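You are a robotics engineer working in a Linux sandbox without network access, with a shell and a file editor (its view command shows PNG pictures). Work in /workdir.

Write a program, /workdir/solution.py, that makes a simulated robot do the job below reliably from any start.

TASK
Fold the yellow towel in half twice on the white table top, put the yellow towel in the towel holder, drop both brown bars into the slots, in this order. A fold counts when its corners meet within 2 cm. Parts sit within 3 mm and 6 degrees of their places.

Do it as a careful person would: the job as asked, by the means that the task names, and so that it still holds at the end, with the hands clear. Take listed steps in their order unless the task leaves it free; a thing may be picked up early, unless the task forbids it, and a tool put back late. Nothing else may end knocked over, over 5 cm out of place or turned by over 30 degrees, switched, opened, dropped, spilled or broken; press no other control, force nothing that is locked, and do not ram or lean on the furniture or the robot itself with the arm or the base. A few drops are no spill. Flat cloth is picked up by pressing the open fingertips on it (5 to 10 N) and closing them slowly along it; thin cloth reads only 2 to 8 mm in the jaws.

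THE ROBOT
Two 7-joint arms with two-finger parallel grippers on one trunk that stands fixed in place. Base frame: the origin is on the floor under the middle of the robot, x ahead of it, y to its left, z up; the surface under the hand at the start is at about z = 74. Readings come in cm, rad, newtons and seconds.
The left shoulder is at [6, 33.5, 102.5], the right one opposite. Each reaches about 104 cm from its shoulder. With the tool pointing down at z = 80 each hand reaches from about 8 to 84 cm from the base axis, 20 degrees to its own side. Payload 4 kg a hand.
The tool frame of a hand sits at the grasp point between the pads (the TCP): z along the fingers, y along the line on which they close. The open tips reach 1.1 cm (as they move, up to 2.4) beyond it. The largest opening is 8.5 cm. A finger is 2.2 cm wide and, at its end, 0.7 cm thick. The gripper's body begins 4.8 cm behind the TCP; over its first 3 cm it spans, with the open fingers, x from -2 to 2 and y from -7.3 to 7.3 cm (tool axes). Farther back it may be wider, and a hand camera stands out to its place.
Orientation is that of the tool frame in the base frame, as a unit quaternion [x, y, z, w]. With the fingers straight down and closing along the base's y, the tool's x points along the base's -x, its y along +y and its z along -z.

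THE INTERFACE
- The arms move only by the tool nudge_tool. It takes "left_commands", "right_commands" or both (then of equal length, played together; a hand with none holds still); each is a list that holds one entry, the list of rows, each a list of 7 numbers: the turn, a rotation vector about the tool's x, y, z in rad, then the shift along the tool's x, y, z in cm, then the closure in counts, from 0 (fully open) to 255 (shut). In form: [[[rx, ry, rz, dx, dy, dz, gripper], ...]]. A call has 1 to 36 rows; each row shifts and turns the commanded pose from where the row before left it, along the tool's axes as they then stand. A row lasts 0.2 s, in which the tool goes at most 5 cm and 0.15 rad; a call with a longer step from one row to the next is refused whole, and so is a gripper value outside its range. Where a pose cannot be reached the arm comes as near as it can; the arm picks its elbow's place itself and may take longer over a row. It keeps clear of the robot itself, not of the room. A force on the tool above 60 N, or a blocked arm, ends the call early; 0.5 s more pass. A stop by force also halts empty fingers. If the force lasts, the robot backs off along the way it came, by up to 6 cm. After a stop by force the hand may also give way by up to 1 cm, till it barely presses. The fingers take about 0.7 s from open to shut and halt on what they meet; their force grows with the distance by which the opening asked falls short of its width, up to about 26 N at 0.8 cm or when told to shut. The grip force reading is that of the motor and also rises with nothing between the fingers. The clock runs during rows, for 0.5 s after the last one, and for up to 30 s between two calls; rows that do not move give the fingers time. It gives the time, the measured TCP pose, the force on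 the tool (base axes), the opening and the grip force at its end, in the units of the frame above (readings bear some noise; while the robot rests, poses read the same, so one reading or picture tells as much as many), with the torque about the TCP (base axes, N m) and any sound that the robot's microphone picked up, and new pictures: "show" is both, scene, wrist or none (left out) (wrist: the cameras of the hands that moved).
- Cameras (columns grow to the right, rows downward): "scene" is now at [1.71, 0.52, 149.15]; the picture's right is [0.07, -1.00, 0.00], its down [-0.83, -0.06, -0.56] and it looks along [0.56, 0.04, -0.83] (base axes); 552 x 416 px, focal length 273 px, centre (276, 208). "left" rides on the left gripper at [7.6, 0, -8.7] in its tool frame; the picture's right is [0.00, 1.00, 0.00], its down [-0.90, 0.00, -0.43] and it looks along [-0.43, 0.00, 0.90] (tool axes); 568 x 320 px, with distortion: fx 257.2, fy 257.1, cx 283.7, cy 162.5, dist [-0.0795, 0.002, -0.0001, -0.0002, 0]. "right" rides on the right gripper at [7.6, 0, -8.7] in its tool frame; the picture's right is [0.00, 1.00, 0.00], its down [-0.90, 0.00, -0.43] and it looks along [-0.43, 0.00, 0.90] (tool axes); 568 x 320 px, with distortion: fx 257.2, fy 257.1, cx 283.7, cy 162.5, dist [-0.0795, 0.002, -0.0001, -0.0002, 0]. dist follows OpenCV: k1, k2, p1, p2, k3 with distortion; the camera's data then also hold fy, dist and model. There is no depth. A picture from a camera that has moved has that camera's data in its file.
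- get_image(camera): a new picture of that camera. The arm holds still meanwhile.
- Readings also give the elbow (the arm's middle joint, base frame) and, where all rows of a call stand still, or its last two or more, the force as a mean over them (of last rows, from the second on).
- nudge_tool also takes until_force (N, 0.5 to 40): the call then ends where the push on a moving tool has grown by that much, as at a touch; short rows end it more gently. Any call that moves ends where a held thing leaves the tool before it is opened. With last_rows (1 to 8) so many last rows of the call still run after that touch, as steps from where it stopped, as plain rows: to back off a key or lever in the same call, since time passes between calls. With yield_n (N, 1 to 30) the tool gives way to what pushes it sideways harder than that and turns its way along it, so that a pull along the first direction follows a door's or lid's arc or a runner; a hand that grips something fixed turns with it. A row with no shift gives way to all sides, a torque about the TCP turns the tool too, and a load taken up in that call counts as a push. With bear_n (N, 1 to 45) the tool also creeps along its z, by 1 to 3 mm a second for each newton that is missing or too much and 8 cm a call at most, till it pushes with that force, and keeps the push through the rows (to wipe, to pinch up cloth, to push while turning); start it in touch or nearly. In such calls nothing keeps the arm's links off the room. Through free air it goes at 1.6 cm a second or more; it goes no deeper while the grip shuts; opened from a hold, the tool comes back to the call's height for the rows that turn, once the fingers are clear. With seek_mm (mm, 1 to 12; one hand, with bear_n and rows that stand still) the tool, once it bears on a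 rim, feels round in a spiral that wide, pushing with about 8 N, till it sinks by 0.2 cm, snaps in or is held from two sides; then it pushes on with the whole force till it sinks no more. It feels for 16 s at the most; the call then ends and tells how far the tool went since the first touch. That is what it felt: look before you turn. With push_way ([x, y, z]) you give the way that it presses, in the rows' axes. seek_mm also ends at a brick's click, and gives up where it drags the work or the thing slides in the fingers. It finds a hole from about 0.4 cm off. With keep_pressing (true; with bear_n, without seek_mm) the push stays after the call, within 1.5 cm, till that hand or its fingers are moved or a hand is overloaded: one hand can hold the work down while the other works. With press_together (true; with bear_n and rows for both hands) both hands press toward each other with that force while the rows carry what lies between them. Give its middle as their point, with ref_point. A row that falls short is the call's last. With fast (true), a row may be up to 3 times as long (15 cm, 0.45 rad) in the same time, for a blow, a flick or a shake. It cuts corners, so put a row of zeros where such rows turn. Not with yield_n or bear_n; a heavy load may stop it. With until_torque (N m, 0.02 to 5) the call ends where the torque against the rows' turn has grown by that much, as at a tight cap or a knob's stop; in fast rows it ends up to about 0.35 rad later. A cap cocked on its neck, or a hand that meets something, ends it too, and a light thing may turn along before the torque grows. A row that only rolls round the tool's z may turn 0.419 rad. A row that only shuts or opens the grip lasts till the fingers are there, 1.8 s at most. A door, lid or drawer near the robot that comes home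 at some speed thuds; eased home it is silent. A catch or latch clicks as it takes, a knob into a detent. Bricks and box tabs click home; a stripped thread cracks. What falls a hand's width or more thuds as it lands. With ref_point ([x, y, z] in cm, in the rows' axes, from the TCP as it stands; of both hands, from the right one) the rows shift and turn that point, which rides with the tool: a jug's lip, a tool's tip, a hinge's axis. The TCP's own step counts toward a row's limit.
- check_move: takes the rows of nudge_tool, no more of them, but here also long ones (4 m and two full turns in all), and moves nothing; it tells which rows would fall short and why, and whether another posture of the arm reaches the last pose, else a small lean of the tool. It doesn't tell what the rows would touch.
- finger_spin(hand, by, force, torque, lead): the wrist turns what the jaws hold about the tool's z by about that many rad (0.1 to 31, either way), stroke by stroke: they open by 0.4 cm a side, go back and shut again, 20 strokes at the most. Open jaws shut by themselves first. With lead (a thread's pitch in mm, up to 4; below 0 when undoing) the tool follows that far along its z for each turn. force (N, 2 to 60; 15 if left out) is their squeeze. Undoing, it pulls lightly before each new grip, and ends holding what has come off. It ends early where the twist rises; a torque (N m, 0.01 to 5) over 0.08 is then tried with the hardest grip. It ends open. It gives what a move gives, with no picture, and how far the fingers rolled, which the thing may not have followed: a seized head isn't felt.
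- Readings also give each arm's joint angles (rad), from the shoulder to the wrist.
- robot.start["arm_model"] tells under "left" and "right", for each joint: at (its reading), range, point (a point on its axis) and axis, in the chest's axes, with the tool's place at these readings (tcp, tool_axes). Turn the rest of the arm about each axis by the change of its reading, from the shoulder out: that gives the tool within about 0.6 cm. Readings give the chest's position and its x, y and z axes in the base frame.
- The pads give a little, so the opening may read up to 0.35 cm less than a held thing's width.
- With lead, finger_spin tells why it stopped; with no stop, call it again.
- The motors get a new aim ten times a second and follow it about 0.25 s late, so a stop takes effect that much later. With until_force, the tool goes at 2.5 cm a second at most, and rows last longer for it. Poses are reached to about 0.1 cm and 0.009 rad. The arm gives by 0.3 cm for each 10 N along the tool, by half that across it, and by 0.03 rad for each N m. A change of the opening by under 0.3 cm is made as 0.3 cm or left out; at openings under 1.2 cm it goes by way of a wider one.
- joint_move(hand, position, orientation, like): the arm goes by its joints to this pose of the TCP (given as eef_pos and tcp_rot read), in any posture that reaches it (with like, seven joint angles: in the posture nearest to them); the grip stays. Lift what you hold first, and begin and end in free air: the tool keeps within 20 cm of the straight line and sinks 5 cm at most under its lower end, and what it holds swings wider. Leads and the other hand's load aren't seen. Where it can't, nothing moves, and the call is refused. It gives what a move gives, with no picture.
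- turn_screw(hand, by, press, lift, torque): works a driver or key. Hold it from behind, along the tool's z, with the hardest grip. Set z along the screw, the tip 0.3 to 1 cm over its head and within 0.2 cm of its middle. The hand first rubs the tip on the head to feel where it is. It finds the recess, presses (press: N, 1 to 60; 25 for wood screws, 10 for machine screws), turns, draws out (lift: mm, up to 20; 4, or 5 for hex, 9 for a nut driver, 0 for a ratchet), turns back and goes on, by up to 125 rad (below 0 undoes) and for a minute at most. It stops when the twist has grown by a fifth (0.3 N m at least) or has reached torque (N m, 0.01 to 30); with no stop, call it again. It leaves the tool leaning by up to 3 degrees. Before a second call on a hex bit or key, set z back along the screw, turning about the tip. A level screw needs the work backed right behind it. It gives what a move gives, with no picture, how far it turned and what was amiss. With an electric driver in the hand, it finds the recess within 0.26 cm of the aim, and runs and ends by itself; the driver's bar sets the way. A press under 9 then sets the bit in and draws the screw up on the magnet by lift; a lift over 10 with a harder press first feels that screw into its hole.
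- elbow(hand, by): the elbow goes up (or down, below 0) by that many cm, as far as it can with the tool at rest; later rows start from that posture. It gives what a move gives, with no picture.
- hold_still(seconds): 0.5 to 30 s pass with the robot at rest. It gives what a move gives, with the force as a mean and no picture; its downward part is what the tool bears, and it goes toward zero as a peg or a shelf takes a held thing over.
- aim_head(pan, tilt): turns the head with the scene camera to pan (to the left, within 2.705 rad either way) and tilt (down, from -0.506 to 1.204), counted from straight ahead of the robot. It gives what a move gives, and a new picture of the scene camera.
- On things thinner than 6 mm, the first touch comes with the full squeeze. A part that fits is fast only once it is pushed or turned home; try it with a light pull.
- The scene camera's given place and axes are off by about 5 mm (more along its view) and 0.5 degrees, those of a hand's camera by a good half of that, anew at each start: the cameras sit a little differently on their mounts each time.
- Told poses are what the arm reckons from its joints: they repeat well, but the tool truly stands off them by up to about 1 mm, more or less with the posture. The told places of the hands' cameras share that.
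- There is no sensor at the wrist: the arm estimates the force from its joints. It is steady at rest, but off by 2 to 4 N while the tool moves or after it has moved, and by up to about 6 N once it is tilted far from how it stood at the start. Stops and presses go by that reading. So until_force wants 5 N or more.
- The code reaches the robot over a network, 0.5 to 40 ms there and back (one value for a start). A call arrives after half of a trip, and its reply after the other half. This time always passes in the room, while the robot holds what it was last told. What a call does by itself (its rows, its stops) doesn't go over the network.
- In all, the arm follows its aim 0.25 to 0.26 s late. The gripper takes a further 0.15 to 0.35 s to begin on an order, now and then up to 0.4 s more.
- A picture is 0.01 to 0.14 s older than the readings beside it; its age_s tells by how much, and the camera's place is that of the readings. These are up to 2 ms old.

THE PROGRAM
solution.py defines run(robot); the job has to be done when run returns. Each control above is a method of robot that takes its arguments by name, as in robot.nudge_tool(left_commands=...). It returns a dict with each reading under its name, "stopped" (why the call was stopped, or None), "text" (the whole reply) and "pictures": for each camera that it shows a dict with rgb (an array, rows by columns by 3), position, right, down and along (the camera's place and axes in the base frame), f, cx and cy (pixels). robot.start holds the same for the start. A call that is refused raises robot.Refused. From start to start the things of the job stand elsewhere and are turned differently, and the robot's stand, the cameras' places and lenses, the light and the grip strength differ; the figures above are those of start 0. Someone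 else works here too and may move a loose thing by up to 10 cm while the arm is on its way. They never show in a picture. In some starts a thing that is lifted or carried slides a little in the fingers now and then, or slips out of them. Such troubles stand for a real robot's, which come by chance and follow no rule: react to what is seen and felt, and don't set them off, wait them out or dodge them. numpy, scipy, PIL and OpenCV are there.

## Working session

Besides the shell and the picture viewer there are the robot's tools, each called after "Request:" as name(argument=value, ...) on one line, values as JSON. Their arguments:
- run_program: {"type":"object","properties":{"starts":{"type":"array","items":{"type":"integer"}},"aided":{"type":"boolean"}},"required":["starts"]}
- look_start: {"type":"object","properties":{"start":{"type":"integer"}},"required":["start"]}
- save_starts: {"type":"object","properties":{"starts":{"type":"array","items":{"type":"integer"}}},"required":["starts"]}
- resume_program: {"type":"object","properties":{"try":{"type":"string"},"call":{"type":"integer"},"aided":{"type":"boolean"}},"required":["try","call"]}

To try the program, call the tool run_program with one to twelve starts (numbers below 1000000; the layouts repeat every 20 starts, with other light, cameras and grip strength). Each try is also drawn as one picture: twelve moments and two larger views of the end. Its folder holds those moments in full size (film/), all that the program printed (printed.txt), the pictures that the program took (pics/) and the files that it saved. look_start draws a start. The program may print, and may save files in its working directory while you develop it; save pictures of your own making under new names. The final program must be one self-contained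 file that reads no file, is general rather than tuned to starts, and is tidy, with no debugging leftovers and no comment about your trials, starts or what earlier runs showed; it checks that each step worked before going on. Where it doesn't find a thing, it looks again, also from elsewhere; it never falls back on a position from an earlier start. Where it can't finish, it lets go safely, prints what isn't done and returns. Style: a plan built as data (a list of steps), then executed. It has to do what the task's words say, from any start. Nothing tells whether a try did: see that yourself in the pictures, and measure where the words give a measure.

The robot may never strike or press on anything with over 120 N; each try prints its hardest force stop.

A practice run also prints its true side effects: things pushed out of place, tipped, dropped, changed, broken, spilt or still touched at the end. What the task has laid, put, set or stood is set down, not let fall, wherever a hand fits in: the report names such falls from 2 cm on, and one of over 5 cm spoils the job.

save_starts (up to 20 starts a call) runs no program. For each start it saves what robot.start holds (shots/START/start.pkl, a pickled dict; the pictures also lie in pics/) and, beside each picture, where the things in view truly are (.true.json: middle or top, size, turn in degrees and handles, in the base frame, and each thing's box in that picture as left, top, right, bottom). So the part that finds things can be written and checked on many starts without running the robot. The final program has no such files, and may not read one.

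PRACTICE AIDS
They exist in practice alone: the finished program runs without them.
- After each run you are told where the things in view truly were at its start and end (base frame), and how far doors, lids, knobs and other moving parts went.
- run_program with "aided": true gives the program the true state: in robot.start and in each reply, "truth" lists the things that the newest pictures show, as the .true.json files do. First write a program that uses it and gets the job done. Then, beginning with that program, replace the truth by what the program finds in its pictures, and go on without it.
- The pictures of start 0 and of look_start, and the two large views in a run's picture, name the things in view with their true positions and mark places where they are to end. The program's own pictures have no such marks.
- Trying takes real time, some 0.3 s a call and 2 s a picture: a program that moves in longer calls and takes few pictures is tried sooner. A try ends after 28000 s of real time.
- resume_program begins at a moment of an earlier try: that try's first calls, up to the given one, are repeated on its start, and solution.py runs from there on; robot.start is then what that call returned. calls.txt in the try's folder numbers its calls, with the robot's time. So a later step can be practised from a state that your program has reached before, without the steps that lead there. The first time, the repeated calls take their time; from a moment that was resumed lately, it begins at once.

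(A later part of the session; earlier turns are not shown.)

Request:
run_program(starts=[0,2,3,5,7,10,13,14,16,17,18,19], aided=true)

```text
start 0: the program ran to its end; ended at 166 s after 172 calls; force stops 0; side effects: none; picture: runs/015_start0/film.png
truly, at the start (base frame, cm): yellow towel middle [60.0, -1.5, 74.1], its own corners [[74.6, 19.3, 74.1], [45.4, 19.3, 74.1], [45.4, -22.1, 74.1], [74.7, -22.4, 74.1]], 99% lying open; white table top top [73.5, -21.5, 74.0], turned 90.0 degrees; towel holder top [59.0, 35.5, 74.8], turned 90.0 degrees; holder bar middle [58.5, -27.9, 75.0], turned -179.0 degrees; holder bar middle [60.3, -37.7, 75.0], turned 179.0 degrees; towel holder middle [59.0, 35.5, 77.0], turned -90.0 degrees; teal mailer left inner wall middle [53.5, -43.8, 74.1], turned to 0.0 degrees (shut 90.0, open 0.0); teal mailer left wall top middle [53.5, -46.7, 74.1], turned to 0.0 degrees (shut 90.0, open 0.0); teal mailer left outer wall middle [53.5, -49.7, 74.1], turned to -0.0 degrees (shut 90.0, open 0.0); teal mailer left front ear middle [45.6, -50.4, 74.1], turned to -0.0 degrees (shut 90.0, open 0.0); teal mailer left back ear middle [61.4, -50.4, 74.1], turned to 0.0 degrees (shut 90.0, open 0.0); teal mailer left lid wing middle [69.6, -51.6, 74.1], turned to 0.0 degrees (shut 90.0, open 0.0)
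truly, at the end (base frame, cm): yellow towel middle [60.0, -1.5, 74.1], its own corners [[74.6, 19.3, 74.1], [45.4, 19.3, 74.1], [45.4, -22.1, 74.1], [74.7, -22.4, 74.1]], 99% lying open; white table top top [73.5, -21.5, 74.0], turned 90.0 degrees; towel holder top [59.0, 35.5, 74.8], turned 90.0 degrees; holder bar middle [58.5, -27.9, 75.0], turned -179.0 degrees; holder bar middle [60.3, -37.7, 75.0], turned 179.0 degrees; teal mailer front wall middle [45.5, -61.0, 74.1], turned to 0.0 degrees (shut 90.0, open 0.0); teal mailer left front ear middle [45.6, -50.4, 74.1], turned to -0.0 degrees (shut 90.0, open 0.0); teal mailer right front ear middle [45.6, -71.6, 74.1], turned to -0.0 degrees (shut 90.0, open 0.0); teal mailer middle [53.5, -61.0, 74.1], turned -90.0 degrees; teal mailer left outer wall middle [53.5, -49.7, 74.1], turned to -0.0 degrees (shut 90.0, open 0.0); teal mailer left wall top middle [53.5, -46.7, 74.1], turned to 0.0 degrees (shut 90.0, open 0.0); teal mailer left inner wall middle [53.5, -43.8, 74.1], turned to 0.0 degrees (shut 90.0, open 0.0); teal mailer right outer wall middle [53.5, -72.2, 74.1], turned to -0.0 degrees (shut 90.0, open 0.0); teal mailer right wall top middle [53.5, -75.2, 74.1], turned to 0.0 degrees (shut 90.0, open 0.0); teal mailer back wall middle [61.6, -61.0, 74.1], turned to -0.0 degrees (shut 90.0, open 0.0); teal mailer left back ear middle [61.4, -50.4, 74.1], turned to 0.0 degrees (shut 90.0, open 0.0)
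truly, parts that move: teal mailer left inner wall turns from 90 (shut) to 0 (open) degrees: 0 at the start, 0 to 0 on the way, 0 at the end; teal mailer left wall top turns from 90 (shut) to 0 (open) degrees: 0 at the start, 0 to 0 on the way, 0 at the end; teal mailer left outer wall turns from 90 (shut) to 0 (open) degrees: -0 at the start, -0 to -0 on the way, -0 at the end; teal mailer left front ear turns from 90 (shut) to 0 (open) degrees: -0 at the start, -0 to -0 on the way, -0 at the end; teal mailer left back ear turns from 90 (shut) to 0 (open) degrees: 0 at the start, 0 to 0 on the way, 0 at the end; teal mailer left lid wing turns from 90 (shut) to 0 (open) degrees: 0 at the start, 0 to 0 on the way, 0 at the end; teal mailer front wall turns from 90 (shut) to 0 (open) degrees: 0 at the start, 0 to 0 on the way, 0 at the end; teal mailer right front ear turns from 90 (shut) to 0 (open) degrees: -0 at the start, -0 to -0 on the way, -0 at the end
find the holder: the holder was not found
find the holder: the holder was not found
find the holder: the holder was not found
find the holder: the holder was not found
Not done: find the holder; fold the towel in half; fold the towel in half again; put the towel in the holder; set one bar into its slots; set the other bar into its slots

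start 2: the program ran to its end; ended at 159 s after 86 calls; force stops 0; side effects: none; picture: runs/015_start2/film.png
truly, at the start (base frame, cm): yellow towel middle [40.0, -1.5, 74.1], its own corners [[54.6, 19.3, 74.1], [25.4, 19.3, 74.1], [25.4, -22.1, 74.1], [54.7, -22.4, 74.1]], 99% lying open; white table top top [53.5, -21.5, 74.0], turned 90.0 degrees; towel holder top [39.0, 35.5, 74.8], turned 90.0 degrees; holder bar middle [54.0, -26.9, 75.0], turned -176.0 degrees; holder bar middle [37.5, -38.5, 75.0], turned 171.0 degrees; towel holder middle [39.0, 35.5, 77.0], turned -90.0 degrees; teal mailer left inner wall middle [33.5, -43.8, 74.1], turned to 0.0 degrees (shut 90.0, open 0.0); teal mailer left wall top middle [33.5, -46.8, 74.1], turned to 0.0 degrees (shut 90.0, open 0.0); teal mailer left back ear middle [41.4, -50.4, 74.1], turned to 0.0 degrees (shut 90.0, open 0.0); teal mailer left lid wing middle [49.6, -51.6, 74.1], turned to 0.0 degrees (shut 90.0, open 0.0); teal mailer left outer wall middle [33.5, -49.7, 74.1], turned to -0.0 degrees (shut 90.0, open 0.0)
truly, at the end (base frame, cm): yellow towel middle [48.7, 8.4, 75.0], its own corners [[35.6, 13.1, 74.2], [35.4, 12.6, 74.1], [50.5, 10.1, 74.1], [49.1, 20.9, 74.1]], 32% lying open; white table top top [53.5, -21.5, 74.0], turned 90.0 degrees; towel holder top [39.0, 35.5, 74.8], turned 90.0 degrees; holder bar middle [54.0, -26.9, 75.0], turned -176.0 degrees; holder bar middle [37.5, -38.5, 75.0], turned 171.0 degrees; teal mailer middle [33.5, -61.0, 74.1], turned -90.0 degrees; teal mailer back wall middle [41.6, -61.0, 74.1], turned to -0.0 degrees (shut 90.0, open 0.0); teal mailer left outer wall middle [33.5, -49.7, 74.1], turned to -0.0 degrees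 (shut 90.0, open 0.0); teal mailer left back ear middle [41.4, -50.4, 74.1], turned to 0.0 degrees (shut 90.0, open 0.0); teal mailer front wall middle [25.5, -61.0, 74.1], turned to 0.0 degrees (shut 90.0, open 0.0); teal mailer left wall top middle [33.5, -46.8, 74.1], turned to 0.0 degrees (shut 90.0, open 0.0); teal mailer left front ear middle [25.6, -50.4, 74.1], turned to -0.0 degrees (shut 90.0, open 0.0); teal mailer lid middle [49.5, -61.0, 74.1], turned to -0.0 degrees (shut 90.0, open 0.0); teal mailer left inner wall middle [33.5, -43.8, 74.1], turned to 0.0 degrees (shut 90.0, open 0.0); teal mailer right outer wall middle [33.5, -72.2, 74.1], turned to -0.0 degrees (shut 90.0, open 0.0); teal mailer right back ear middle [41.4, -71.6, 74.1], turned to 0.0 degrees (shut 90.0, open 0.0)
truly, parts that move: teal mailer left inner wall turns from 90 (shut) to 0 (open) degrees: 0 at the start, 0 to 0 on the way, 0 at the end; teal mailer left wall top turns from 90 (shut) to 0 (open) degrees: 0 at the start, 0 to 0 on the way, 0 at the end; teal mailer left back ear turns from 90 (shut) to 0 (open) degrees: 0 at the start, 0 to 0 on the way, 0 at the end; teal mailer left lid wing turns from 90 (shut) to 0 (open) degrees: 0 at the start, 0 to 0 on the way, 0 at the end; teal mailer left outer wall turns from 90 (shut) to 0 (open) degrees: -0 at the start, -0 to -0 on the way, -0 at the end; teal mailer back wall turns from 90 (shut) to 0 (open) degrees: -0 at the start, -0 to -0 on the way, -0 at the end; teal mailer front wall turns from 90 (shut) to 0 (open) degrees: 0 at the start, 0 to 0 on the way, 0 at the end; teal mailer left front ear turns from 90 (shut) to 0 (open) degrees: -0 at the start, -0 to -0 on the way, -0 at the end
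fold the towel in half again: the towel does not lie folded once
fold the towel in half again: the towel does not lie folded once
Not done: fold the towel in half again; put the towel in the holder; set one bar into its slots; set the other bar into its slots

start 3: the program ran to its end; ended at 1117 s after 787 calls; force stops 0; side effects: none; picture: runs/015_start3/film.png
truly, at the start (base frame, cm): yellow towel middle [60.8, 4.1, 74.1], its own corners [[71.4, 27.3, 74.1], [42.6, 21.9, 74.1], [50.2, -18.8, 74.1], [79.0, -13.7, 74.1]], 100% lying open; white table top top [68.5, -16.5, 74.0], turned 90.0 degrees; towel holder top [54.0, 40.5, 74.8], turned 90.0 degrees; holder bar middle [55.6, -23.9, 75.0], turned 179.0 degrees; holder bar middle [51.8, -32.0, 75.0], turned 176.0 degrees; towel holder middle [54.0, 40.5, 77.0], turned -90.0 degrees; teal mailer left inner wall middle [48.5, -38.8, 74.1], turned to 0.0 degrees (shut 90.0, open 0.0); teal mailer left wall top middle [48.5, -41.7, 74.1], turned to 0.0 degrees (shut 90.0, open 0.0); teal mailer left outer wall middle [48.5, -44.7, 74.1], turned to -0.0 degrees (shut 90.0, open 0.0); teal mailer left front ear middle [40.6, -45.4, 74.1], turned to -0.0 degrees (shut 90.0, open 0.0)
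truly, at the end (base frame, cm): yellow towel middle [54.3, 42.2, 75.2], its own corners [[44.0, 48.8, 75.3], [43.6, 47.8, 74.9], [44.8, 50.0, 74.9], [45.3, 50.4, 75.2]], 28% lying open; white table top top [68.5, -16.5, 74.0], turned 90.0 degrees; towel holder top [54.0, 40.3, 74.8], turned 91.0 degrees; holder bar middle [60.0, 40.3, 79.0], turned 91.0 degrees; holder bar middle [54.1, 10.0, 74.9], turned 92.0 degrees; teal mailer front wall middle [40.5, -56.0, 74.1], turned to 0.0 degrees (shut 90.0, open 0.0); teal mailer right front ear middle [40.6, -66.6, 74.1], turned to -0.0 degrees (shut 90.0, open 0.0); teal mailer middle [48.5, -56.0, 74.1], turned -90.0 degrees; teal mailer left front ear middle [40.6, -45.4, 74.1], turned to -0.0 degrees (shut 90.0, open 0.0); teal mailer right outer wall middle [48.5, -67.2, 74.1], turned to -0.0 degrees (shut 90.0, open 0.0); teal mailer right wall top middle [48.5, -70.2, 74.1], turned to 0.0 degrees (shut 90.0, open 0.0); teal mailer left outer wall middle [48.5, -44.7, 74.1], turned to -0.0 degrees (shut 90.0, open 0.0); teal mailer right inner wall middle [48.5, -73.1, 74.1], turned to 0.0 degrees (shut 90.0, open 0.0); teal mailer left wall top middle [48.5, -41.7, 74.1], turned to 0.0 degrees (shut 90.0, open 0.0); teal mailer back wall middle [56.6, -56.0, 74.1], turned to -0.0 degrees (shut 90.0, open 0.0); teal mailer right back ear middle [56.4, -66.6, 74.1], turned to 0.0 degrees (shut 90.0, open 0.0)
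truly, parts that move: teal mailer left inner wall turns from 90 (shut) to 0 (open) degrees: 0 at the start, 0 to 0 on the way, 0 at the end; teal mailer left wall top turns from 90 (shut) to 0 (open) degrees: 0 at the start, 0 to 0 on the way, 0 at the end; teal mailer left outer wall turns from 90 (shut) to 0 (open) degrees: -0 at the start, -0 to -0 on the way, -0 at the end; teal mailer left front ear turns from 90 (shut) to 0 (open) degrees: -0 at the start, -0 to -0 on the way, -0 at the end; teal mailer front wall turns from 90 (shut) to 0 (open) degrees: 0 at the start, 0 to 0 on the way, 0 at the end; teal mailer right front ear turns from 90 (shut) to 0 (open) degrees: -0 at the start, -0 to -0 on the way, -0 at the end; teal mailer right outer wall turns from 90 (shut) to 0 (open) degrees: -0 at the start, -0 to -0 on the way, -0 at the end; teal mailer right wall top turns from 90 (shut) to 0 (open) degrees: 0 at the start, 0 to 0 on the way, 0 at the end
set the other bar into its slots: stopped in row 10 (right hand): the held thing left the tool; the commanded pose is now the measured one
set the other bar into its slots: stopped in row 7 (right hand): the held thing left the tool; the commanded pose is now the measured one
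set the other bar into its slots: the bar lies on its side
set the other bar into its slots: the bar lies on its side
set the other bar into its slots: the bar lies on its side
set the other bar into its slots: stopped in row 3 (left hand): the held thing left the tool; the commanded pose is now the measured one
set the other bar into its slots: stopped in row 9 (left hand): the held thing left the tool; the commanded pose is now the measured one
set the other bar into its slots: stopped in row 9 (left hand): the held thing left the tool; the commanded pose is now the measured one
set the other bar into its slots: stopped in row 6 (left hand): the held thing left the tool; the commanded pose is now the measured one
set the other bar into its slots: the bar lies on its side
Not done: set the other bar into its slots

start 5: the program ran to its end; ended at 169 s after 172 calls; force stops 0; side effects: none; picture: runs/015_start5/film.png
truly, at the start (base frame, cm): yellow towel middle [50.0, 3.5, 74.1], its own corners [[64.7, 24.3, 74.1], [35.4, 24.3, 74.1], [35.3, -17.1, 74.1], [64.6, -17.4, 74.1]], 99% lying open; white table top top [63.5, -16.5, 74.0], turned 90.0 degrees; towel holder top [49.0, 40.5, 74.8], turned 90.0 degrees; holder bar middle [42.3, -20.3, 75.0], turned -175.0 degrees; holder bar middle [54.1, -27.4, 75.0], turned -167.0 degrees; towel holder middle [49.0, 40.5, 77.0], turned -90.0 degrees
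truly, at the end (base frame, cm): yellow towel middle [50.0, 3.5, 74.1], its own corners [[64.7, 24.3, 74.1], [35.4, 24.3, 74.1], [35.3, -17.1, 74.1], [64.6, -17.4, 74.1]], 99% lying open; white table top top [63.5, -16.5, 74.0], turned 90.0 degrees; towel holder top [49.0, 40.5, 74.8], turned 90.0 degrees; holder bar middle [42.3, -20.3, 75.0], turned -175.0 degrees; holder bar middle [54.1, -27.4, 75.0], turned -167.0 degrees; teal mailer front wall middle [35.5, -56.0, 74.1], turned to 0.0 degrees (shut 90.0, open 0.0); teal mailer middle [43.5, -56.0, 74.1], turned -90.0 degrees; teal mailer right front ear middle [35.6, -66.6, 74.1], turned to -0.0 degrees (shut 90.0, open 0.0); teal mailer right outer wall middle [43.5, -67.3, 74.1], turned to -0.0 degrees (shut 90.0, open 0.0); teal mailer left front ear middle [35.6, -45.4, 74.1], turned to -0.0 degrees (shut 90.0, open 0.0); teal mailer right wall top middle [43.5, -70.2, 74.1], turned to 0.0 degrees (shut 90.0, open 0.0); teal mailer left outer wall middle [43.5, -44.7, 74.1], turned to -0.0 degrees (shut 90.0, open 0.0); teal mailer back wall middle [51.6, -56.0, 74.1], turned to -0.0 degrees (shut 90.0, open 0.0); teal mailer right inner wall middle [43.5, -73.2, 74.1], turned to 0.0 degrees (shut 90.0, open 0.0); teal mailer right back ear middle [51.4, -66.6, 74.1], turned to 0.0 degrees (shut 90.0, open 0.0); teal mailer left wall top middle [43.5, -41.8, 74.1], turned to 0.0 degrees (shut 90.0, open 0.0)
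truly, parts that move: teal mailer front wall turns from 90 (shut) to 0 (open) degrees: 0 at the start, 0 to 0 on the way, 0 at the end; teal mailer right front ear turns from 90 (shut) to 0 (open) degrees: -0 at the start, -0 to -0 on the way, -0 at the end; teal mailer right outer wall turns from 90 (shut) to 0 (open) degrees: -0 at the start, -0 to -0 on the way, -0 at the end; teal mailer left front ear turns from 90 (shut) to 0 (open) degrees: -0 at the start, -0 to -0 on the way, -0 at the end; teal mailer right wall top turns from 90 (shut) to 0 (open) degrees: 0 at the start, 0 to 0 on the way, 0 at the end; teal mailer left outer wall turns from 90 (shut) to 0 (open) degrees: -0 at the start, -0 to -0 on the way, -0 at the end; teal mailer back wall turns from 90 (shut) to 0 (open) degrees: -0 at the start, -0 to -0 on the way, -0 at the end; teal mailer right inner wall turns from 90 (shut) to 0 (open) degrees: 0 at the start, 0 to 0 on the way, 0 at the end
find the holder: the holder was not found
find the holder: the holder was not found
find the holder: the holder was not found
find the holder: the holder was not found
Not done: find the holder; fold the towel in half; fold the towel in half again; put the towel in the holder; set one bar into its slots; set the other bar into its slots

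start 7: the program ran to its end; ended at 209 s after 92 calls; force stops 0; side effects: none; picture: runs/015_start7/film.png
truly, at the start (base frame, cm): yellow towel middle [53.7, -10.5, 74.1], its own corners [[68.9, 9.9, 74.1], [39.7, 10.7, 74.1], [38.4, -30.7, 74.1], [67.7, -31.8, 74.1]], 100% lying open; white table top top [68.5, -31.5, 74.0], turned 90.0 degrees; towel holder top [54.0, 25.5, 74.8], turned 90.0 degrees; holder bar middle [57.7, -40.4, 75.0], turned -177.0 degrees; holder bar middle [55.8, -47.4, 75.0], turned -11.0 degrees; teal mailer left inner wall middle [48.5, -53.8, 74.1], turned to 0.0 degrees (shut 90.0, open 0.0); towel holder middle [54.0, 25.5, 77.0], turned -90.0 degrees; teal mailer left wall top middle [48.5, -56.7, 74.1], turned to 0.0 degrees (shut 90.0, open 0.0); teal mailer left outer wall middle [48.5, -59.7, 74.1], turned to -0.0 degrees (shut 90.0, open 0.0); teal mailer left back ear middle [56.4, -60.4, 74.1], turned to 0.0 degrees (shut 90.0, open 0.0); teal mailer left front ear middle [40.6, -60.4, 74.1], turned to -0.0 degrees (shut 90.0, open 0.0); teal mailer left lid wing middle [64.6, -61.6, 74.1], turned to 0.0 degrees (shut 90.0, open 0.0); teal mailer back wall middle [56.6, -71.0, 74.1], turned to -0.0 degrees (shut 90.0, open 0.0); teal mailer middle [48.5, -71.0, 74.1], turned -90.0 degrees; teal mailer lid middle [64.5, -71.0, 74.1], turned to -0.0 degrees (shut 90.0, open 0.0); teal mailer front wall middle [40.5, -71.0, 74.1], turned to 0.0 degrees (shut 90.0, open 0.0)
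truly, at the end (base frame, cm): yellow towel middle [54.9, -10.6, 74.6], its own corners [[71.1, 1.6, 74.1], [41.4, 4.2, 74.1], [41.0, -25.9, 74.1], [70.4, -22.5, 74.1]], 67% lying open; white table top top [68.5, -31.5, 74.0], turned 90.0 degrees; towel holder top [54.0, 25.5, 74.8], turned 90.0 degrees; holder bar middle [57.7, -40.4, 75.0], turned -177.0 degrees; holder bar middle [55.8, -47.4, 75.0], turned -11.0 degrees; teal mailer left front ear middle [40.6, -60.4, 74.1], turned to -0.0 degrees (shut 90.0, open 0.0); teal mailer left wall top middle [48.5, -56.7, 74.1], turned to 0.0 degrees (shut 90.0, open 0.0); teal mailer left outer wall middle [48.5, -59.7, 74.1], turned to -0.0 degrees (shut 90.0, open 0.0); teal mailer left inner wall middle [48.5, -53.8, 74.1], turned to 0.0 degrees (shut 90.0, open 0.0); teal mailer front wall middle [40.5, -71.0, 74.1], turned to 0.0 degrees (shut 90.0, open 0.0); teal mailer middle [48.5, -71.0, 74.1], turned -90.0 degrees; teal mailer left back ear middle [56.4, -60.4, 74.1], turned to 0.0 degrees (shut 90.0, open 0.0); teal mailer right front ear middle [40.6, -81.6, 74.1], turned to -0.0 degrees (shut 90.0, open 0.0); teal mailer back wall middle [56.6, -71.0, 74.1], turned to -0.0 degrees (shut 90.0, open 0.0); teal mailer right outer wall middle [48.5, -82.2, 74.1], turned to -0.0 degrees (shut 90.0, open 0.0); teal mailer left lid wing middle [64.6, -61.6, 74.1], turned to 0.0 degrees (shut 90.0, open 0.0)
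truly, parts that move: teal mailer left inner wall turns from 90 (shut) to 0 (open) degrees: 0 at the start, 0 to 0 on the way, 0 at the end; teal mailer left wall top turns from 90 (shut) to 0 (open) degrees: 0 at the start, 0 to 0 on the way, 0 at the end; teal mailer left outer wall turns from 90 (shut) to 0 (open) degrees: -0 at the start, -0 to -0 on the way, -0 at the end; teal mailer left back ear turns from 90 (shut) to 0 (open) degrees: 0 at the start, 0 to 0 on the way, 0 at the end; teal mailer left front ear turns from 90 (shut) to 0 (open) degrees: -0 at the start, -0 to -0 on the way, -0 at the end; teal mailer left lid wing turns from 90 (shut) to 0 (open) degrees: 0 at the start, 0 to 0 on the way, 0 at the end; teal mailer back wall turns from 90 (shut) to 0 (open) degrees: -0 at the start, -0 to -0 on the way, -0 at the end; teal mailer lid turns from 90 (shut) to 0 (open) degrees: -0 at the start, -0 to -0 on the way, -0 at the end
fold the towel in half: stopped in row 3 (left hand): the held thing left the tool; the commanded pose is now the measured one
fold the towel in half: stopped in row 5 (right hand): the held thing left the tool; the commanded pose is now the measured one
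fold the towel in half: the towel does not lie spread out
Not done: fold the towel in half; fold the towel in half again; put the towel in the holder; set one bar into its slots; set the other bar into its slots

start 10: the program ran to its end; ended at 160 s after 172 calls; force stops 0; side effects: none; picture: runs/015_start10/film.png
truly, at the start (base frame, cm): yellow towel middle [49.3, -10.2, 74.1], its own corners [[62.6, 11.5, 74.1], [33.4, 9.6, 74.1], [36.0, -31.7, 74.1], [65.3, -30.1, 74.1]], 100% lying open; white table top top [63.5, -31.5, 74.0], turned 90.0 degrees; towel holder top [49.0, 25.5, 74.8], turned 90.0 degrees; holder bar middle [46.4, -37.8, 75.0], turned -172.0 degrees; holder bar middle [46.1, -45.5, 75.0], turned -175.0 degrees; towel holder middle [49.0, 25.5, 77.0], turned -90.0 degrees; teal mailer left inner wall middle [43.5, -53.8, 74.1], turned to 0.0 degrees (shut 90.0, open 0.0); teal mailer left wall top middle [43.5, -56.7, 74.1], turned to 0.0 degrees (shut 90.0, open 0.0); teal mailer left back ear middle [51.4, -60.4, 74.1], turned to 0.0 degrees (shut 90.0, open 0.0); teal mailer left outer wall middle [43.5, -59.7, 74.1], turned to -0.0 degrees (shut 90.0, open 0.0); teal mailer left lid wing middle [59.6, -61.6, 74.1], turned to 0.0 degrees (shut 90.0, open 0.0); teal mailer left front ear middle [35.6, -60.4, 74.1], turned to -0.0 degrees (shut 90.0, open 0.0)
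truly, at the end (base frame, cm): yellow towel middle [49.3, -10.2, 74.1], its own corners [[62.6, 11.5, 74.1], [33.4, 9.6, 74.1], [36.0, -31.7, 74.1], [65.3, -30.1, 74.1]], 100% lying open; white table top top [63.5, -31.5, 74.0], turned 90.0 degrees; towel holder top [49.0, 25.5, 74.8], turned 90.0 degrees; holder bar middle [46.4, -37.8, 75.0], turned -172.0 degrees; holder bar middle [46.1, -45.5, 75.0], turned -175.0 degrees; teal mailer left front ear middle [35.6, -60.4, 74.1], turned to -0.0 degrees (shut 90.0, open 0.0); teal mailer left wall top middle [43.5, -56.7, 74.1], turned to 0.0 degrees (shut 90.0, open 0.0); teal mailer left outer wall middle [43.5, -59.7, 74.1], turned to -0.0 degrees (shut 90.0, open 0.0); teal mailer left inner wall middle [43.5, -53.8, 74.1], turned to 0.0 degrees (shut 90.0, open 0.0); teal mailer front wall middle [35.5, -71.0, 74.1], turned to 0.0 degrees (shut 90.0, open 0.0); teal mailer middle [43.5, -71.0, 74.1], turned -90.0 degrees; teal mailer left back ear middle [51.4, -60.4, 74.1], turned to 0.0 degrees (shut 90.0, open 0.0); teal mailer back wall middle [51.6, -71.0, 74.1], turned to -0.0 degrees (shut 90.0, open 0.0); teal mailer right front ear middle [35.6, -81.6, 74.1], turned to -0.0 degrees (shut 90.0, open 0.0); teal mailer left lid wing middle [59.6, -61.6, 74.1], turned to 0.0 degrees (shut 90.0, open 0.0); teal mailer right outer wall middle [43.5, -82.2, 74.1], turned to -0.0 degrees (shut 90.0, open 0.0)
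truly, parts that move: teal mailer left inner wall turns from 90 (shut) to 0 (open) degrees: 0 at the start, 0 to 0 on the way, 0 at the end; teal mailer left wall top turns from 90 (shut) to 0 (open) degrees: 0 at the start, 0 to 0 on the way, 0 at the end; teal mailer left back ear turns from 90 (shut) to 0 (open) degrees: 0 at the start, 0 to 0 on the way, 0 at the end; teal mailer left outer wall turns from 90 (shut) to 0 (open) degrees: -0 at the start, -0 to -0 on the way, -0 at the end; teal mailer left lid wing turns from 90 (shut) to 0 (open) degrees: 0 at the start, 0 to 0 on the way, 0 at the end; teal mailer left front ear turns from 90 (shut) to 0 (open) degrees: -0 at the start, -0 to -0 on the way, -0 at the end; teal mailer front wall turns from 90 (shut) to 0 (open) degrees: 0 at the start, 0 to 0 on the way, 0 at the end; teal mailer back wall turns from 90 (shut) to 0 (open) degrees: -0 at the start, -0 to -0 on the way, -0 at the end
find the holder: the holder was not found
find the holder: the holder was not found
find the holder: the holder was not found
find the holder: the holder was not found
Not done: find the holder; fold the towel in half; fold the towel in half again; put the towel in the holder; set one bar into its slots; set the other bar into its slots

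start 13: the program ran to its end; ended at 163 s after 172 calls; force stops 0; side effects: none; picture: runs/015_start13/film.png
truly, at the start (base frame, cm): yellow towel middle [55.1, -5.0, 74.1], its own corners [[71.3, 14.7, 74.1], [42.1, 16.8, 74.1], [39.0, -24.5, 74.1], [68.2, -26.9, 74.1]], 100% lying open; white table top top [63.5, -26.5, 74.0], turned 90.0 degrees; towel holder top [49.0, 30.5, 74.8], turned 90.0 degrees; holder bar middle [43.9, -32.1, 75.0], turned 178.0 degrees; holder bar middle [52.3, -42.3, 75.0], turned 153.0 degrees; towel holder middle [49.0, 30.5, 77.0], turned -90.0 degrees; teal mailer left inner wall middle [43.5, -48.8, 74.1], turned to 0.0 degrees (shut 90.0, open 0.0); teal mailer left wall top middle [43.5, -51.7, 74.1], turned to 0.0 degrees (shut 90.0, open 0.0); teal mailer left outer wall middle [43.5, -54.7, 74.1], turned to -0.0 degrees (shut 90.0, open 0.0); teal mailer left back ear middle [51.4, -55.4, 74.1], turned to 0.0 degrees (shut 90.0, open 0.0); teal mailer left front ear middle [35.6, -55.4, 74.1], turned to -0.0 degrees (shut 90.0, open 0.0); teal mailer left lid wing middle [59.6, -56.6, 74.1], turned to 0.0 degrees (shut 90.0, open 0.0)
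truly, at the end (base frame, cm): yellow towel middle [55.1, -5.0, 74.1], its own corners [[71.3, 14.7, 74.1], [42.1, 16.8, 74.1], [39.0, -24.5, 74.1], [68.2, -26.9, 74.1]], 100% lying open; white table top top [63.5, -26.5, 74.0], turned 90.0 degrees; towel holder top [49.0, 30.5, 74.8], turned 90.0 degrees; holder bar middle [43.9, -32.1, 75.0], turned 178.0 degrees; holder bar middle [52.3, -42.3, 75.0], turned 153.0 degrees; teal mailer left front ear middle [35.6, -55.4, 74.1], turned to -0.0 degrees (shut 90.0, open 0.0); teal mailer front wall middle [35.5, -66.0, 74.1], turned to 0.0 degrees (shut 90.0, open 0.0); teal mailer left outer wall middle [43.5, -54.7, 74.1], turned to -0.0 degrees (shut 90.0, open 0.0); teal mailer left wall top middle [43.5, -51.7, 74.1], turned to 0.0 degrees (shut 90.0, open 0.0); teal mailer middle [43.5, -66.0, 74.1], turned -90.0 degrees; teal mailer left inner wall middle [43.5, -48.8, 74.1], turned to 0.0 degrees (shut 90.0, open 0.0); teal mailer left back ear middle [51.4, -55.4, 74.1], turned to 0.0 degrees (shut 90.0, open 0.0); teal mailer back wall middle [51.6, -66.0, 74.1], turned to -0.0 degrees (shut 90.0, open 0.0); teal mailer right front ear middle [35.6, -76.6, 74.1], turned to -0.0 degrees (shut 90.0, open 0.0); teal mailer right outer wall middle [43.5, -77.2, 74.1], turned to -0.0 degrees (shut 90.0, open 0.0); teal mailer right wall top middle [43.5, -80.2, 74.1], turned to 0.0 degrees (shut 90.0, open 0.0)
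truly, parts that move: teal mailer left inner wall turns from 90 (shut) to 0 (open) degrees: 0 at the start, 0 to 0 on the way, 0 at the end; teal mailer left wall top turns from 90 (shut) to 0 (open) degrees: 0 at the start, 0 to 0 on the way, 0 at the end; teal mailer left outer wall turns from 90 (shut) to 0 (open) degrees: -0 at the start, -0 to -0 on the way, -0 at the end; teal mailer left back ear turns from 90 (shut) to 0 (open) degrees: 0 at the start, 0 to 0 on the way, 0 at the end; teal mailer left front ear turns from 90 (shut) to 0 (open) degrees: -0 at the start, -0 to -0 on the way, -0 at the end; teal mailer left lid wing turns from 90 (shut) to 0 (open) degrees: 0 at the start, 0 to 0 on the way, 0 at the end; teal mailer front wall turns from 90 (shut) to 0 (open) degrees: 0 at the start, 0 to 0 on the way, 0 at the end; teal mailer back wall turns from 90 (shut) to 0 (open) degrees: -0 at the start, -0 to -0 on the way, -0 at the end
find the holder: the holder was not found
find the holder: the holder was not found
find the holder: the holder was not found
find the holder: the holder was not found
Not done: find the holder; fold the towel in half; fold the towel in half again; put the towel in the holder; set one bar into its slots; set the other bar into its slots

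start 14: the program ran to its end; ended at 163 s after 86 calls; force stops 0; side effects: none; picture: runs/015_start14/film.png
truly, at the start (base frame, cm): yellow towel middle [55.0, -1.2, 74.1], its own corners [[72.2, 17.6, 74.1], [43.1, 21.3, 74.1], [37.9, -19.8, 74.1], [66.9, -23.7, 74.1]], 100% lying open; white table top top [63.5, -21.5, 74.0], turned 90.0 degrees; towel holder top [49.0, 35.5, 74.8], turned 90.0 degrees; holder bar middle [47.3, -28.1, 75.0], turned -175.0 degrees; holder bar middle [59.0, -37.7, 75.0], turned 164.0 degrees; towel holder middle [49.0, 35.5, 77.0], turned -90.0 degrees; teal mailer left inner wall middle [43.5, -43.8, 74.1], turned to 0.0 degrees (shut 90.0, open 0.0); teal mailer left wall top middle [43.5, -46.7, 74.1], turned to 0.0 degrees (shut 90.0, open 0.0)
truly, at the end (base frame, cm): yellow towel middle [52.9, 8.4, 74.8], its own corners [[40.8, 13.5, 74.5], [40.5, 14.0, 74.1], [56.8, 12.7, 74.1], [52.4, 21.2, 74.1]], 33% lying open; white table top top [63.5, -21.5, 74.0], turned 90.0 degrees; towel holder top [49.0, 35.5, 74.8], turned 90.0 degrees; holder bar middle [47.3, -28.1, 75.0], turned -175.0 degrees; holder bar middle [59.0, -37.7, 75.0], turned 164.0 degrees; teal mailer front wall middle [35.5, -61.0, 74.1], turned to 0.0 degrees (shut 90.0, open 0.0); teal mailer left front ear middle [35.6, -50.4, 74.1], turned to -0.0 degrees (shut 90.0, open 0.0); teal mailer middle [43.5, -61.0, 74.1], turned -90.0 degrees; teal mailer left outer wall middle [43.5, -49.7, 74.1], turned to -0.0 degrees (shut 90.0, open 0.0); teal mailer right front ear middle [35.6, -71.6, 74.1], turned to -0.0 degrees (shut 90.0, open 0.0); teal mailer left wall top middle [43.5, -46.7, 74.1], turned to 0.0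 degrees (shut 90.0, open 0.0); teal mailer back wall middle [51.6, -61.0, 74.1], turned to -0.0 degrees (shut 90.0, open 0.0); teal mailer right outer wall middle [43.5, -72.2, 74.1], turned to -0.0 degrees (shut 90.0, open 0.0); teal mailer left inner wall middle [43.5, -43.8, 74.1], turned to 0.0 degrees (shut 90.0, open 0.0); teal mailer left back ear middle [51.4, -50.4, 74.1], turned to 0.0 degrees (shut 90.0, open 0.0); teal mailer right wall top middle [43.5, -75.2, 74.1], turned to 0.0 degrees (shut 90.0, open 0.0)
truly, parts that move: teal mailer left inner wall turns from 90 (shut) to 0 (open) degrees: 0 at the start, 0 to 0 on the way, 0 at the end; teal mailer left wall top turns from 90 (shut) to 0 (open) degrees: 0 at the start, 0 to 0 on the way, 0 at the end; teal mailer front wall turns from 90 (shut) to 0 (open) degrees: 0 at the start, 0 to 0 on the way, 0 at the end; teal mailer left front ear turns from 90 (shut) to 0 (open) degrees: -0 at the start, -0 to -0 on the way, -0 at the end; teal mailer left outer wall turns from 90 (shut) to 0 (open) degrees: -0 at the start, -0 to -0 on the way, -0 at the end; teal mailer right front ear turns from 90 (shut) to 0 (open) degrees: -0 at the start, -0 to -0 on the way, -0 at the end; teal mailer back wall turns from 90 (shut) to 0 (open) degrees: -0 at the start, -0 to -0 on the way, -0 at the end; teal mailer right outer wall turns from 90 (shut) to 0 (open) degrees: -0 at the start, -0 to -0 on the way, -0 at the end
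fold the towel in half again: the towel does not lie folded once
fold the towel in half again: the towel does not lie folded once
Not done: fold the towel in half again; put the towel in the holder; set one bar into its slots; set the other bar into its slots

start 16: the program ran to its end; ended at 153 s after 64 calls; force stops 0; side effects: none; picture: runs/015_start16/film.png
truly, at the start (base frame, cm): yellow towel middle [43.5, 0.1, 74.1], its own corners [[58.2, 20.9, 74.1], [28.9, 20.9, 74.1], [28.8, -20.4, 74.1], [58.1, -20.8, 74.1]], 99% lying open; white table top top [58.5, -21.5, 74.0], turned 90.0 degrees; towel holder top [44.0, 35.5, 74.8], turned 90.0 degrees; holder bar middle [53.2, -25.1, 75.0], turned 180.0 degrees; holder bar middle [56.6, -37.9, 75.0], turned 20.0 degrees; towel holder middle [44.0, 35.5, 77.0], turned -90.0 degrees; teal mailer left inner wall middle [38.5, -43.8, 74.1], turned to 0.0 degrees (shut 90.0, open 0.0); teal mailer left wall top middle [38.5, -46.7, 74.1], turned to 0.0 degrees (shut 90.0, open 0.0); teal mailer left back ear middle [46.4, -50.4, 74.1], turned to 0.0 degrees (shut 90.0, open 0.0); teal mailer left lid wing middle [54.6, -51.6, 74.1], turned to 0.0 degrees (shut 90.0, open 0.0); teal mailer left outer wall middle [38.5, -49.7, 74.1], turned to -0.0 degrees (shut 90.0, open 0.0); teal mailer left front ear middle [30.6, -50.4, 74.1], turned to -0.0 degrees (shut 90.0, open 0.0)
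truly, at the end (base frame, cm): yellow towel middle [49.5, 4.8, 74.2], its own corners [[39.1, 18.5, 74.3], [41.0, -11.4, 74.1], [38.7, -8.9, 74.1], [39.8, 20.8, 74.1]], 53% lying open; white table top top [58.5, -21.5, 74.0], turned 90.0 degrees; towel holder top [44.0, 35.5, 74.8], turned 90.0 degrees; holder bar middle [53.2, -25.1, 75.0], turned 180.0 degrees; holder bar middle [56.6, -37.9, 75.0], turned 20.0 degrees; teal mailer middle [38.5, -61.0, 74.1], turned -90.0 degrees; teal mailer front wall middle [30.5, -61.0, 74.1], turned to 0.0 degrees (shut 90.0, open 0.0); teal mailer left outer wall middle [38.5, -49.7, 74.1], turned to -0.0 degrees (shut 90.0, open 0.0); teal mailer left front ear middle [30.6, -50.4, 74.1], turned to -0.0 degrees (shut 90.0, open 0.0); teal mailer back wall middle [46.6, -61.0, 74.1], turned to -0.0 degrees (shut 90.0, open 0.0); teal mailer left wall top middle [38.5, -46.7, 74.1], turned to 0.0 degrees (shut 90.0, open 0.0); teal mailer left back ear middle [46.4, -50.4, 74.1], turned to 0.0 degrees (shut 90.0, open 0.0); teal mailer right outer wall middle [38.5, -72.2, 74.1], turned to -0.0 degrees (shut 90.0, open 0.0); teal mailer left inner wall middle [38.5, -43.8, 74.1], turned to 0.0 degrees (shut 90.0, open 0.0); teal mailer right front ear middle [30.6, -71.6, 74.1], turned to -0.0 degrees (shut 90.0, open 0.0); teal mailer right back ear middle [46.4, -71.6, 74.1], turned to 0.0 degrees (shut 90.0, open 0.0)
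truly, parts that move: teal mailer left inner wall turns from 90 (shut) to 0 (open) degrees: 0 at the start, 0 to 0 on the way, 0 at the end; teal mailer left wall top turns from 90 (shut) to 0 (open) degrees: 0 at the start, 0 to 0 on the way, 0 at the end; teal mailer left back ear turns from 90 (shut) to 0 (open) degrees: 0 at the start, 0 to 0 on the way, 0 at the end; teal mailer left lid wing turns from 90 (shut) to 0 (open) degrees: 0 at the start, 0 to 0 on the way, 0 at the end; teal mailer left outer wall turns from 90 (shut) to 0 (open) degrees: -0 at the start, -0 to -0 on the way, -0 at the end; teal mailer left front ear turns from 90 (shut) to 0 (open) degrees: -0 at the start, -0 to -0 on the way, -0 at the end; teal mailer front wall turns from 90 (shut) to 0 (open) degrees: 0 at the start, 0 to 0 on the way, 0 at the end; teal mailer back wall turns from 90 (shut) to 0 (open) degrees: -0 at the start, -0 to -0 on the way, -0 at the end
fold the towel in half: the towel does not lie spread out
fold the towel in half: the towel does not lie spread out
Not done: fold the towel in half; fold the towel in half again; put the towel in the holder; set one bar into its slots; set the other bar into its slots

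start 17: the program ran to its end; ended at 162 s after 172 calls; force stops 0; side effects: none; picture: runs/015_start17/film.png
truly, at the start (base frame, cm): yellow towel middle [51.5, -1.2, 74.1], its own corners [[61.2, 22.3, 74.1], [32.8, 15.8, 74.1], [41.8, -24.5, 74.1], [70.4, -18.3, 74.1]], 100% lying open; white table top top [58.5, -21.5, 74.0], turned 90.0 degrees; towel holder top [44.0, 35.5, 74.8], turned 90.0 degrees; holder bar middle [52.3, -28.3, 75.0], turned 177.0 degrees; holder bar middle [44.3, -38.2, 75.0], turned 167.0 degrees; towel holder middle [44.0, 35.5, 77.0], turned -90.0 degrees; teal mailer left inner wall middle [38.5, -43.8, 74.1], turned to 0.0 degrees (shut 90.0, open 0.0); teal mailer left wall top middle [38.5, -46.8, 74.1], turned to 0.0 degrees (shut 90.0, open 0.0); teal mailer left back ear middle [46.4, -50.4, 74.1], turned to 0.0 degrees (shut 90.0, open 0.0); teal mailer left lid wing middle [54.6, -51.6, 74.1], turned to 0.0 degrees (shut 90.0, open 0.0); teal mailer left outer wall middle [38.5, -49.7, 74.1], turned to -0.0 degrees (shut 90.0, open 0.0)
truly, at the end (base frame, cm): yellow towel middle [51.5, -1.2, 74.1], its own corners [[61.2, 22.3, 74.1], [32.8, 15.8, 74.1], [41.8, -24.5, 74.1], [70.4, -18.3, 74.1]], 100% lying open; white table top top [58.5, -21.5, 74.0], turned 90.0 degrees; towel holder top [44.0, 35.5, 74.8], turned 90.0 degrees; holder bar middle [52.3, -28.3, 75.0], turned 177.0 degrees; holder bar middle [44.3, -38.2, 75.0], turned 167.0 degrees; teal mailer middle [38.5, -61.0, 74.1], turned -90.0 degrees; teal mailer front wall middle [30.5, -61.0, 74.1], turned to 0.0 degrees (shut 90.0, open 0.0); teal mailer left outer wall middle [38.5, -49.7, 74.1], turned to -0.0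 degrees (shut 90.0, open 0.0); teal mailer left front ear middle [30.6, -50.4, 74.1], turned to -0.0 degrees (shut 90.0, open 0.0); teal mailer back wall middle [46.6, -61.0, 74.1], turned to -0.0 degrees (shut 90.0, open 0.0); teal mailer left wall top middle [38.5, -46.8, 74.1], turned to 0.0 degrees (shut 90.0, open 0.0); teal mailer left back ear middle [46.4, -50.4, 74.1], turned to 0.0 degrees (shut 90.0, open 0.0); teal mailer right outer wall middle [38.5, -72.3, 74.1], turned to -0.0 degrees (shut 90.0, open 0.0); teal mailer left inner wall middle [38.5, -43.8, 74.1], turned to 0.0 degrees (shut 90.0, open 0.0); teal mailer right front ear middle [30.6, -71.6, 74.1], turned to -0.0 degrees (shut 90.0, open 0.0); teal mailer right back ear middle [46.4, -71.6, 74.1], turned to 0.0 degrees (shut 90.0, open 0.0)
truly, parts that move: teal mailer left inner wall turns from 90 (shut) to 0 (open) degrees: 0 at the start, 0 to 0 on the way, 0 at the end; teal mailer left wall top turns from 90 (shut) to 0 (open) degrees: 0 at the start, 0 to 0 on the way, 0 at the end; teal mailer left back ear turns from 90 (shut) to 0 (open) degrees: 0 at the start, 0 to 0 on the way, 0 at the end; teal mailer left lid wing turns from 90 (shut) to 0 (open) degrees: 0 at the start, 0 to 0 on the way, 0 at the end; teal mailer left outer wall turns from 90 (shut) to 0 (open) degrees: -0 at the start, -0 to -0 on the way, -0 at the end; teal mailer front wall turns from 90 (shut) to 0 (open) degrees: 0 at the start, 0 to 0 on the way, 0 at the end; teal mailer left front ear turns from 90 (shut) to 0 (open) degrees: -0 at the start, -0 to -0 on the way, -0 at the end; teal mailer back wall turns from 90 (shut) to 0 (open) degrees: -0 at the start, -0 to -0 on the way, -0 at the end
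find the holder: the holder was not found
find the holder: the holder was not found
find the holder: the holder was not found
find the holder: the holder was not found
Not done: find the holder; fold the towel in half; fold the towel in half again; put the towel in the holder; set one bar into its slots; set the other bar into its slots

start 18: the program ran to its end; ended at 173 s after 89 calls; force stops 0; side effects: none; picture: runs/015_start18/film.png
truly, at the start (base frame, cm): yellow towel middle [38.2, 4.9, 74.1], its own corners [[54.9, 24.1, 74.1], [25.8, 27.1, 74.1], [21.5, -14.0, 74.1], [50.6, -17.4, 74.1]], 100% lying open; white table top top [53.5, -16.5, 74.0], turned 90.0 degrees; towel holder top [39.0, 40.5, 74.8], turned 90.0 degrees; holder bar middle [48.7, -23.0, 75.0], turned 176.0 degrees; holder bar middle [47.7, -30.1, 75.0], turned -177.0 degrees; towel holder middle [39.0, 40.5, 77.0], turned -90.0 degrees
truly, at the end (base frame, cm): yellow towel middle [45.8, 11.6, 74.5], its own corners [[35.9, 19.3, 74.1], [35.3, 16.6, 74.1], [35.6, 17.6, 74.2], [37.1, 20.7, 74.1]], 28% lying open; white table top top [53.5, -16.5, 74.0], turned 90.0 degrees; towel holder top [39.0, 40.5, 74.8], turned 90.0 degrees; holder bar middle [48.7, -23.0, 75.0], turned 176.0 degrees; holder bar middle [47.7, -30.1, 75.0], turned -177.0 degrees; teal mailer middle [33.5, -56.0, 74.1], turned -90.0 degrees; teal mailer back wall middle [41.6, -56.0, 74.1], turned to -0.0 degrees (shut 90.0, open 0.0); teal mailer right outer wall middle [33.5, -67.3, 74.1], turned to -0.0 degrees (shut 90.0, open 0.0); teal mailer right back ear middle [41.4, -66.6, 74.1], turned to 0.0 degrees (shut 90.0, open 0.0); teal mailer front wall middle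 [25.5, -56.0, 74.1], turned to 0.0 degrees (shut 90.0, open 0.0); teal mailer right wall top middle [33.5, -70.2, 74.1], turned to 0.0 degrees (shut 90.0, open 0.0); teal mailer right front ear middle [25.6, -66.6, 74.1], turned to -0.0 degrees (shut 90.0, open 0.0); teal mailer left outer wall middle [33.5, -44.7, 74.1], turned to -0.0 degrees (shut 90.0, open 0.0); teal mailer lid middle [49.4, -56.0, 74.1], turned to -0.0 degrees (shut 90.0, open 0.0); teal mailer left back ear middle [41.4, -45.4, 74.1], turned to 0.0 degrees (shut 90.0, open 0.0); teal mailer right inner wall middle [33.5, -73.2, 74.1], turned to 0.0 degrees (shut 90.0, open 0.0)
truly, parts that move: teal mailer back wall turns from 90 (shut) to 0 (open) degrees: -0 at the start, -0 to -0 on the way, -0 at the end; teal mailer right outer wall turns from 90 (shut) to 0 (open) degrees: -0 at the start, -0 to -0 on the way, -0 at the end; teal mailer right back ear turns from 90 (shut) to 0 (open) degrees: 0 at the start, 0 to 0 on the way, 0 at the end; teal mailer front wall turns from 90 (shut) to 0 (open) degrees: 0 at the start, 0 to 0 on the way, 0 at the end; teal mailer left outer wall turns from 90 (shut) to 0 (open) degrees: -0 at the start, -0 to -0 on the way, -0 at the end; teal mailer lid turns from 90 (shut) to 0 (open) degrees: -0 at the start, -0 to -0 on the way, -0 at the end; teal mailer left back ear turns from 90 (shut) to 0 (open) degrees: 0 at the start, 0 to 0 on the way, 0 at the end; teal mailer right lid wing turns from 90 (shut) to 0 (open) degrees: 0 at the start, 0 to 0 on the way, 0 at the end
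fold the towel in half again: the towel does not lie folded once
fold the towel in half again: the towel does not lie folded once
Not done: fold the towel in half again; put the towel in the holder; set one bar into its slots; set the other bar into its slots

start 19: the program ran to its end; ended at 162 s after 172 calls; force stops 0; side effects: none; picture: runs/015_start19/film.png
truly, at the start (base frame, cm): yellow towel middle [51.5, -7.7, 74.1], its own corners [[64.4, 14.3, 74.1], [35.2, 11.8, 74.1], [38.6, -29.4, 74.1], [67.8, -27.3, 74.1]], 100% lying open; white table top top [68.5, -26.5, 74.0], turned 90.0 degrees; towel holder top [54.0, 30.5, 74.8], turned 90.0 degrees; holder bar middle [63.5, -36.1, 75.0], turned 171.0 degrees; holder bar middle [63.6, -43.4, 75.0], turned -178.0 degrees; teal mailer left inner wall middle [48.5, -48.8, 74.1], turned to 0.0 degrees (shut 90.0, open 0.0); teal mailer left wall top middle [48.5, -51.7, 74.1], turned to 0.0 degrees (shut 90.0, open 0.0); teal mailer left outer wall middle [48.5, -54.7, 74.1], turned to -0.0 degrees (shut 90.0, open 0.0); teal mailer left back ear middle [56.4, -55.4, 74.1], turned to 0.0 degrees (shut 90.0, open 0.0); teal mailer left lid wing middle [64.6, -56.6, 74.1], turned to 0.0 degrees (shut 90.0, open 0.0); teal mailer left front ear middle [40.6, -55.4, 74.1], turned to -0.0 degrees (shut 90.0, open 0.0); towel holder middle [54.0, 30.5, 77.0], turned -90.0 degrees; teal mailer back wall middle [56.6, -66.0, 74.1], turned to -0.0 degrees (shut 90.0, open 0.0); teal mailer middle [48.5, -66.0, 74.1], turned -90.0 degrees; teal mailer lid middle [64.5, -66.0, 74.1], turned to -0.0 degrees (shut 90.0, open 0.0); teal mailer front wall middle [40.5, -66.0, 74.1],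 turned to 0.0 degrees (shut 90.0, open 0.0)
truly, at the end (base frame, cm): yellow towel middle [51.5, -7.7, 74.1], its own corners [[64.4, 14.3, 74.1], [35.2, 11.8, 74.1], [38.6, -29.4, 74.1], [67.8, -27.3, 74.1]], 100% lying open; white table top top [68.5, -26.5, 74.0], turned 90.0 degrees; towel holder top [54.0, 30.5, 74.8], turned 90.0 degrees; holder bar middle [63.5, -36.1, 75.0], turned 171.0 degrees; holder bar middle [63.6, -43.4, 75.0], turned -178.0 degrees; teal mailer left front ear middle [40.6, -55.4, 74.1], turned to -0.0 degrees (shut 90.0, open 0.0); teal mailer front wall middle [40.5, -66.0, 74.1], turned to 0.0 degrees (shut 90.0, open 0.0); teal mailer left outer wall middle [48.5, -54.7, 74.1], turned to -0.0 degrees (shut 90.0, open 0.0); teal mailer left wall top middle [48.5, -51.7, 74.1], turned to 0.0 degrees (shut 90.0, open 0.0); teal mailer middle [48.5, -66.0, 74.1], turned -90.0 degrees; teal mailer left inner wall middle [48.5, -48.8, 74.1], turned to 0.0 degrees (shut 90.0, open 0.0); teal mailer right front ear middle [40.6, -76.6, 74.1], turned to -0.0 degrees (shut 90.0, open 0.0); teal mailer left back ear middle [56.4, -55.4, 74.1], turned to 0.0 degrees (shut 90.0, open 0.0); teal mailer back wall middle [56.6, -66.0, 74.1], turned to -0.0 degrees (shut 90.0, open 0.0); teal mailer right outer wall middle [48.5, -77.2, 74.1], turned to -0.0 degrees (shut 90.0, open 0.0); teal mailer right wall top middle [48.5, -80.2, 74.1], turned to 0.0 degrees (shut 90.0, open 0.0)
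truly, parts that move: teal mailer left inner wall turns from 90 (shut) to 0 (open) degrees: 0 at the start, 0 to 0 on the way, 0 at the end; teal mailer left wall top turns from 90 (shut) to 0 (open) degrees: 0 at the start, 0 to 0 on the way, 0 at the end; teal mailer left outer wall turns from 90 (shut) to 0 (open) degrees: -0 at the start, -0 to -0 on the way, -0 at the end; teal mailer left back ear turns from 90 (shut) to 0 (open) degrees: 0 at the start, 0 to 0 on the way, 0 at the end; teal mailer left lid wing turns from 90 (shut) to 0 (open) degrees: 0 at the start, 0 to 0 on the way, 0 at the end; teal mailer left front ear turns from 90 (shut) to 0 (open) degrees: -0 at the start, -0 to -0 on the way, -0 at the end; teal mailer back wall turns from 90 (shut) to 0 (open) degrees: -0 at the start, -0 to -0 on the way, -0 at the end; teal mailer lid turns from 90 (shut) to 0 (open) degrees: -0 at the start, -0 to -0 on the way, -0 at the end
find the holder: the holder was not found
find the holder: the holder was not found
find the holder: the holder was not found
find the holder: the holder was not found
Not done: find the holder; fold the towel in half; fold the towel in half again; put the towel in the holder; set one bar into its slots; set the other bar into its slots
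```

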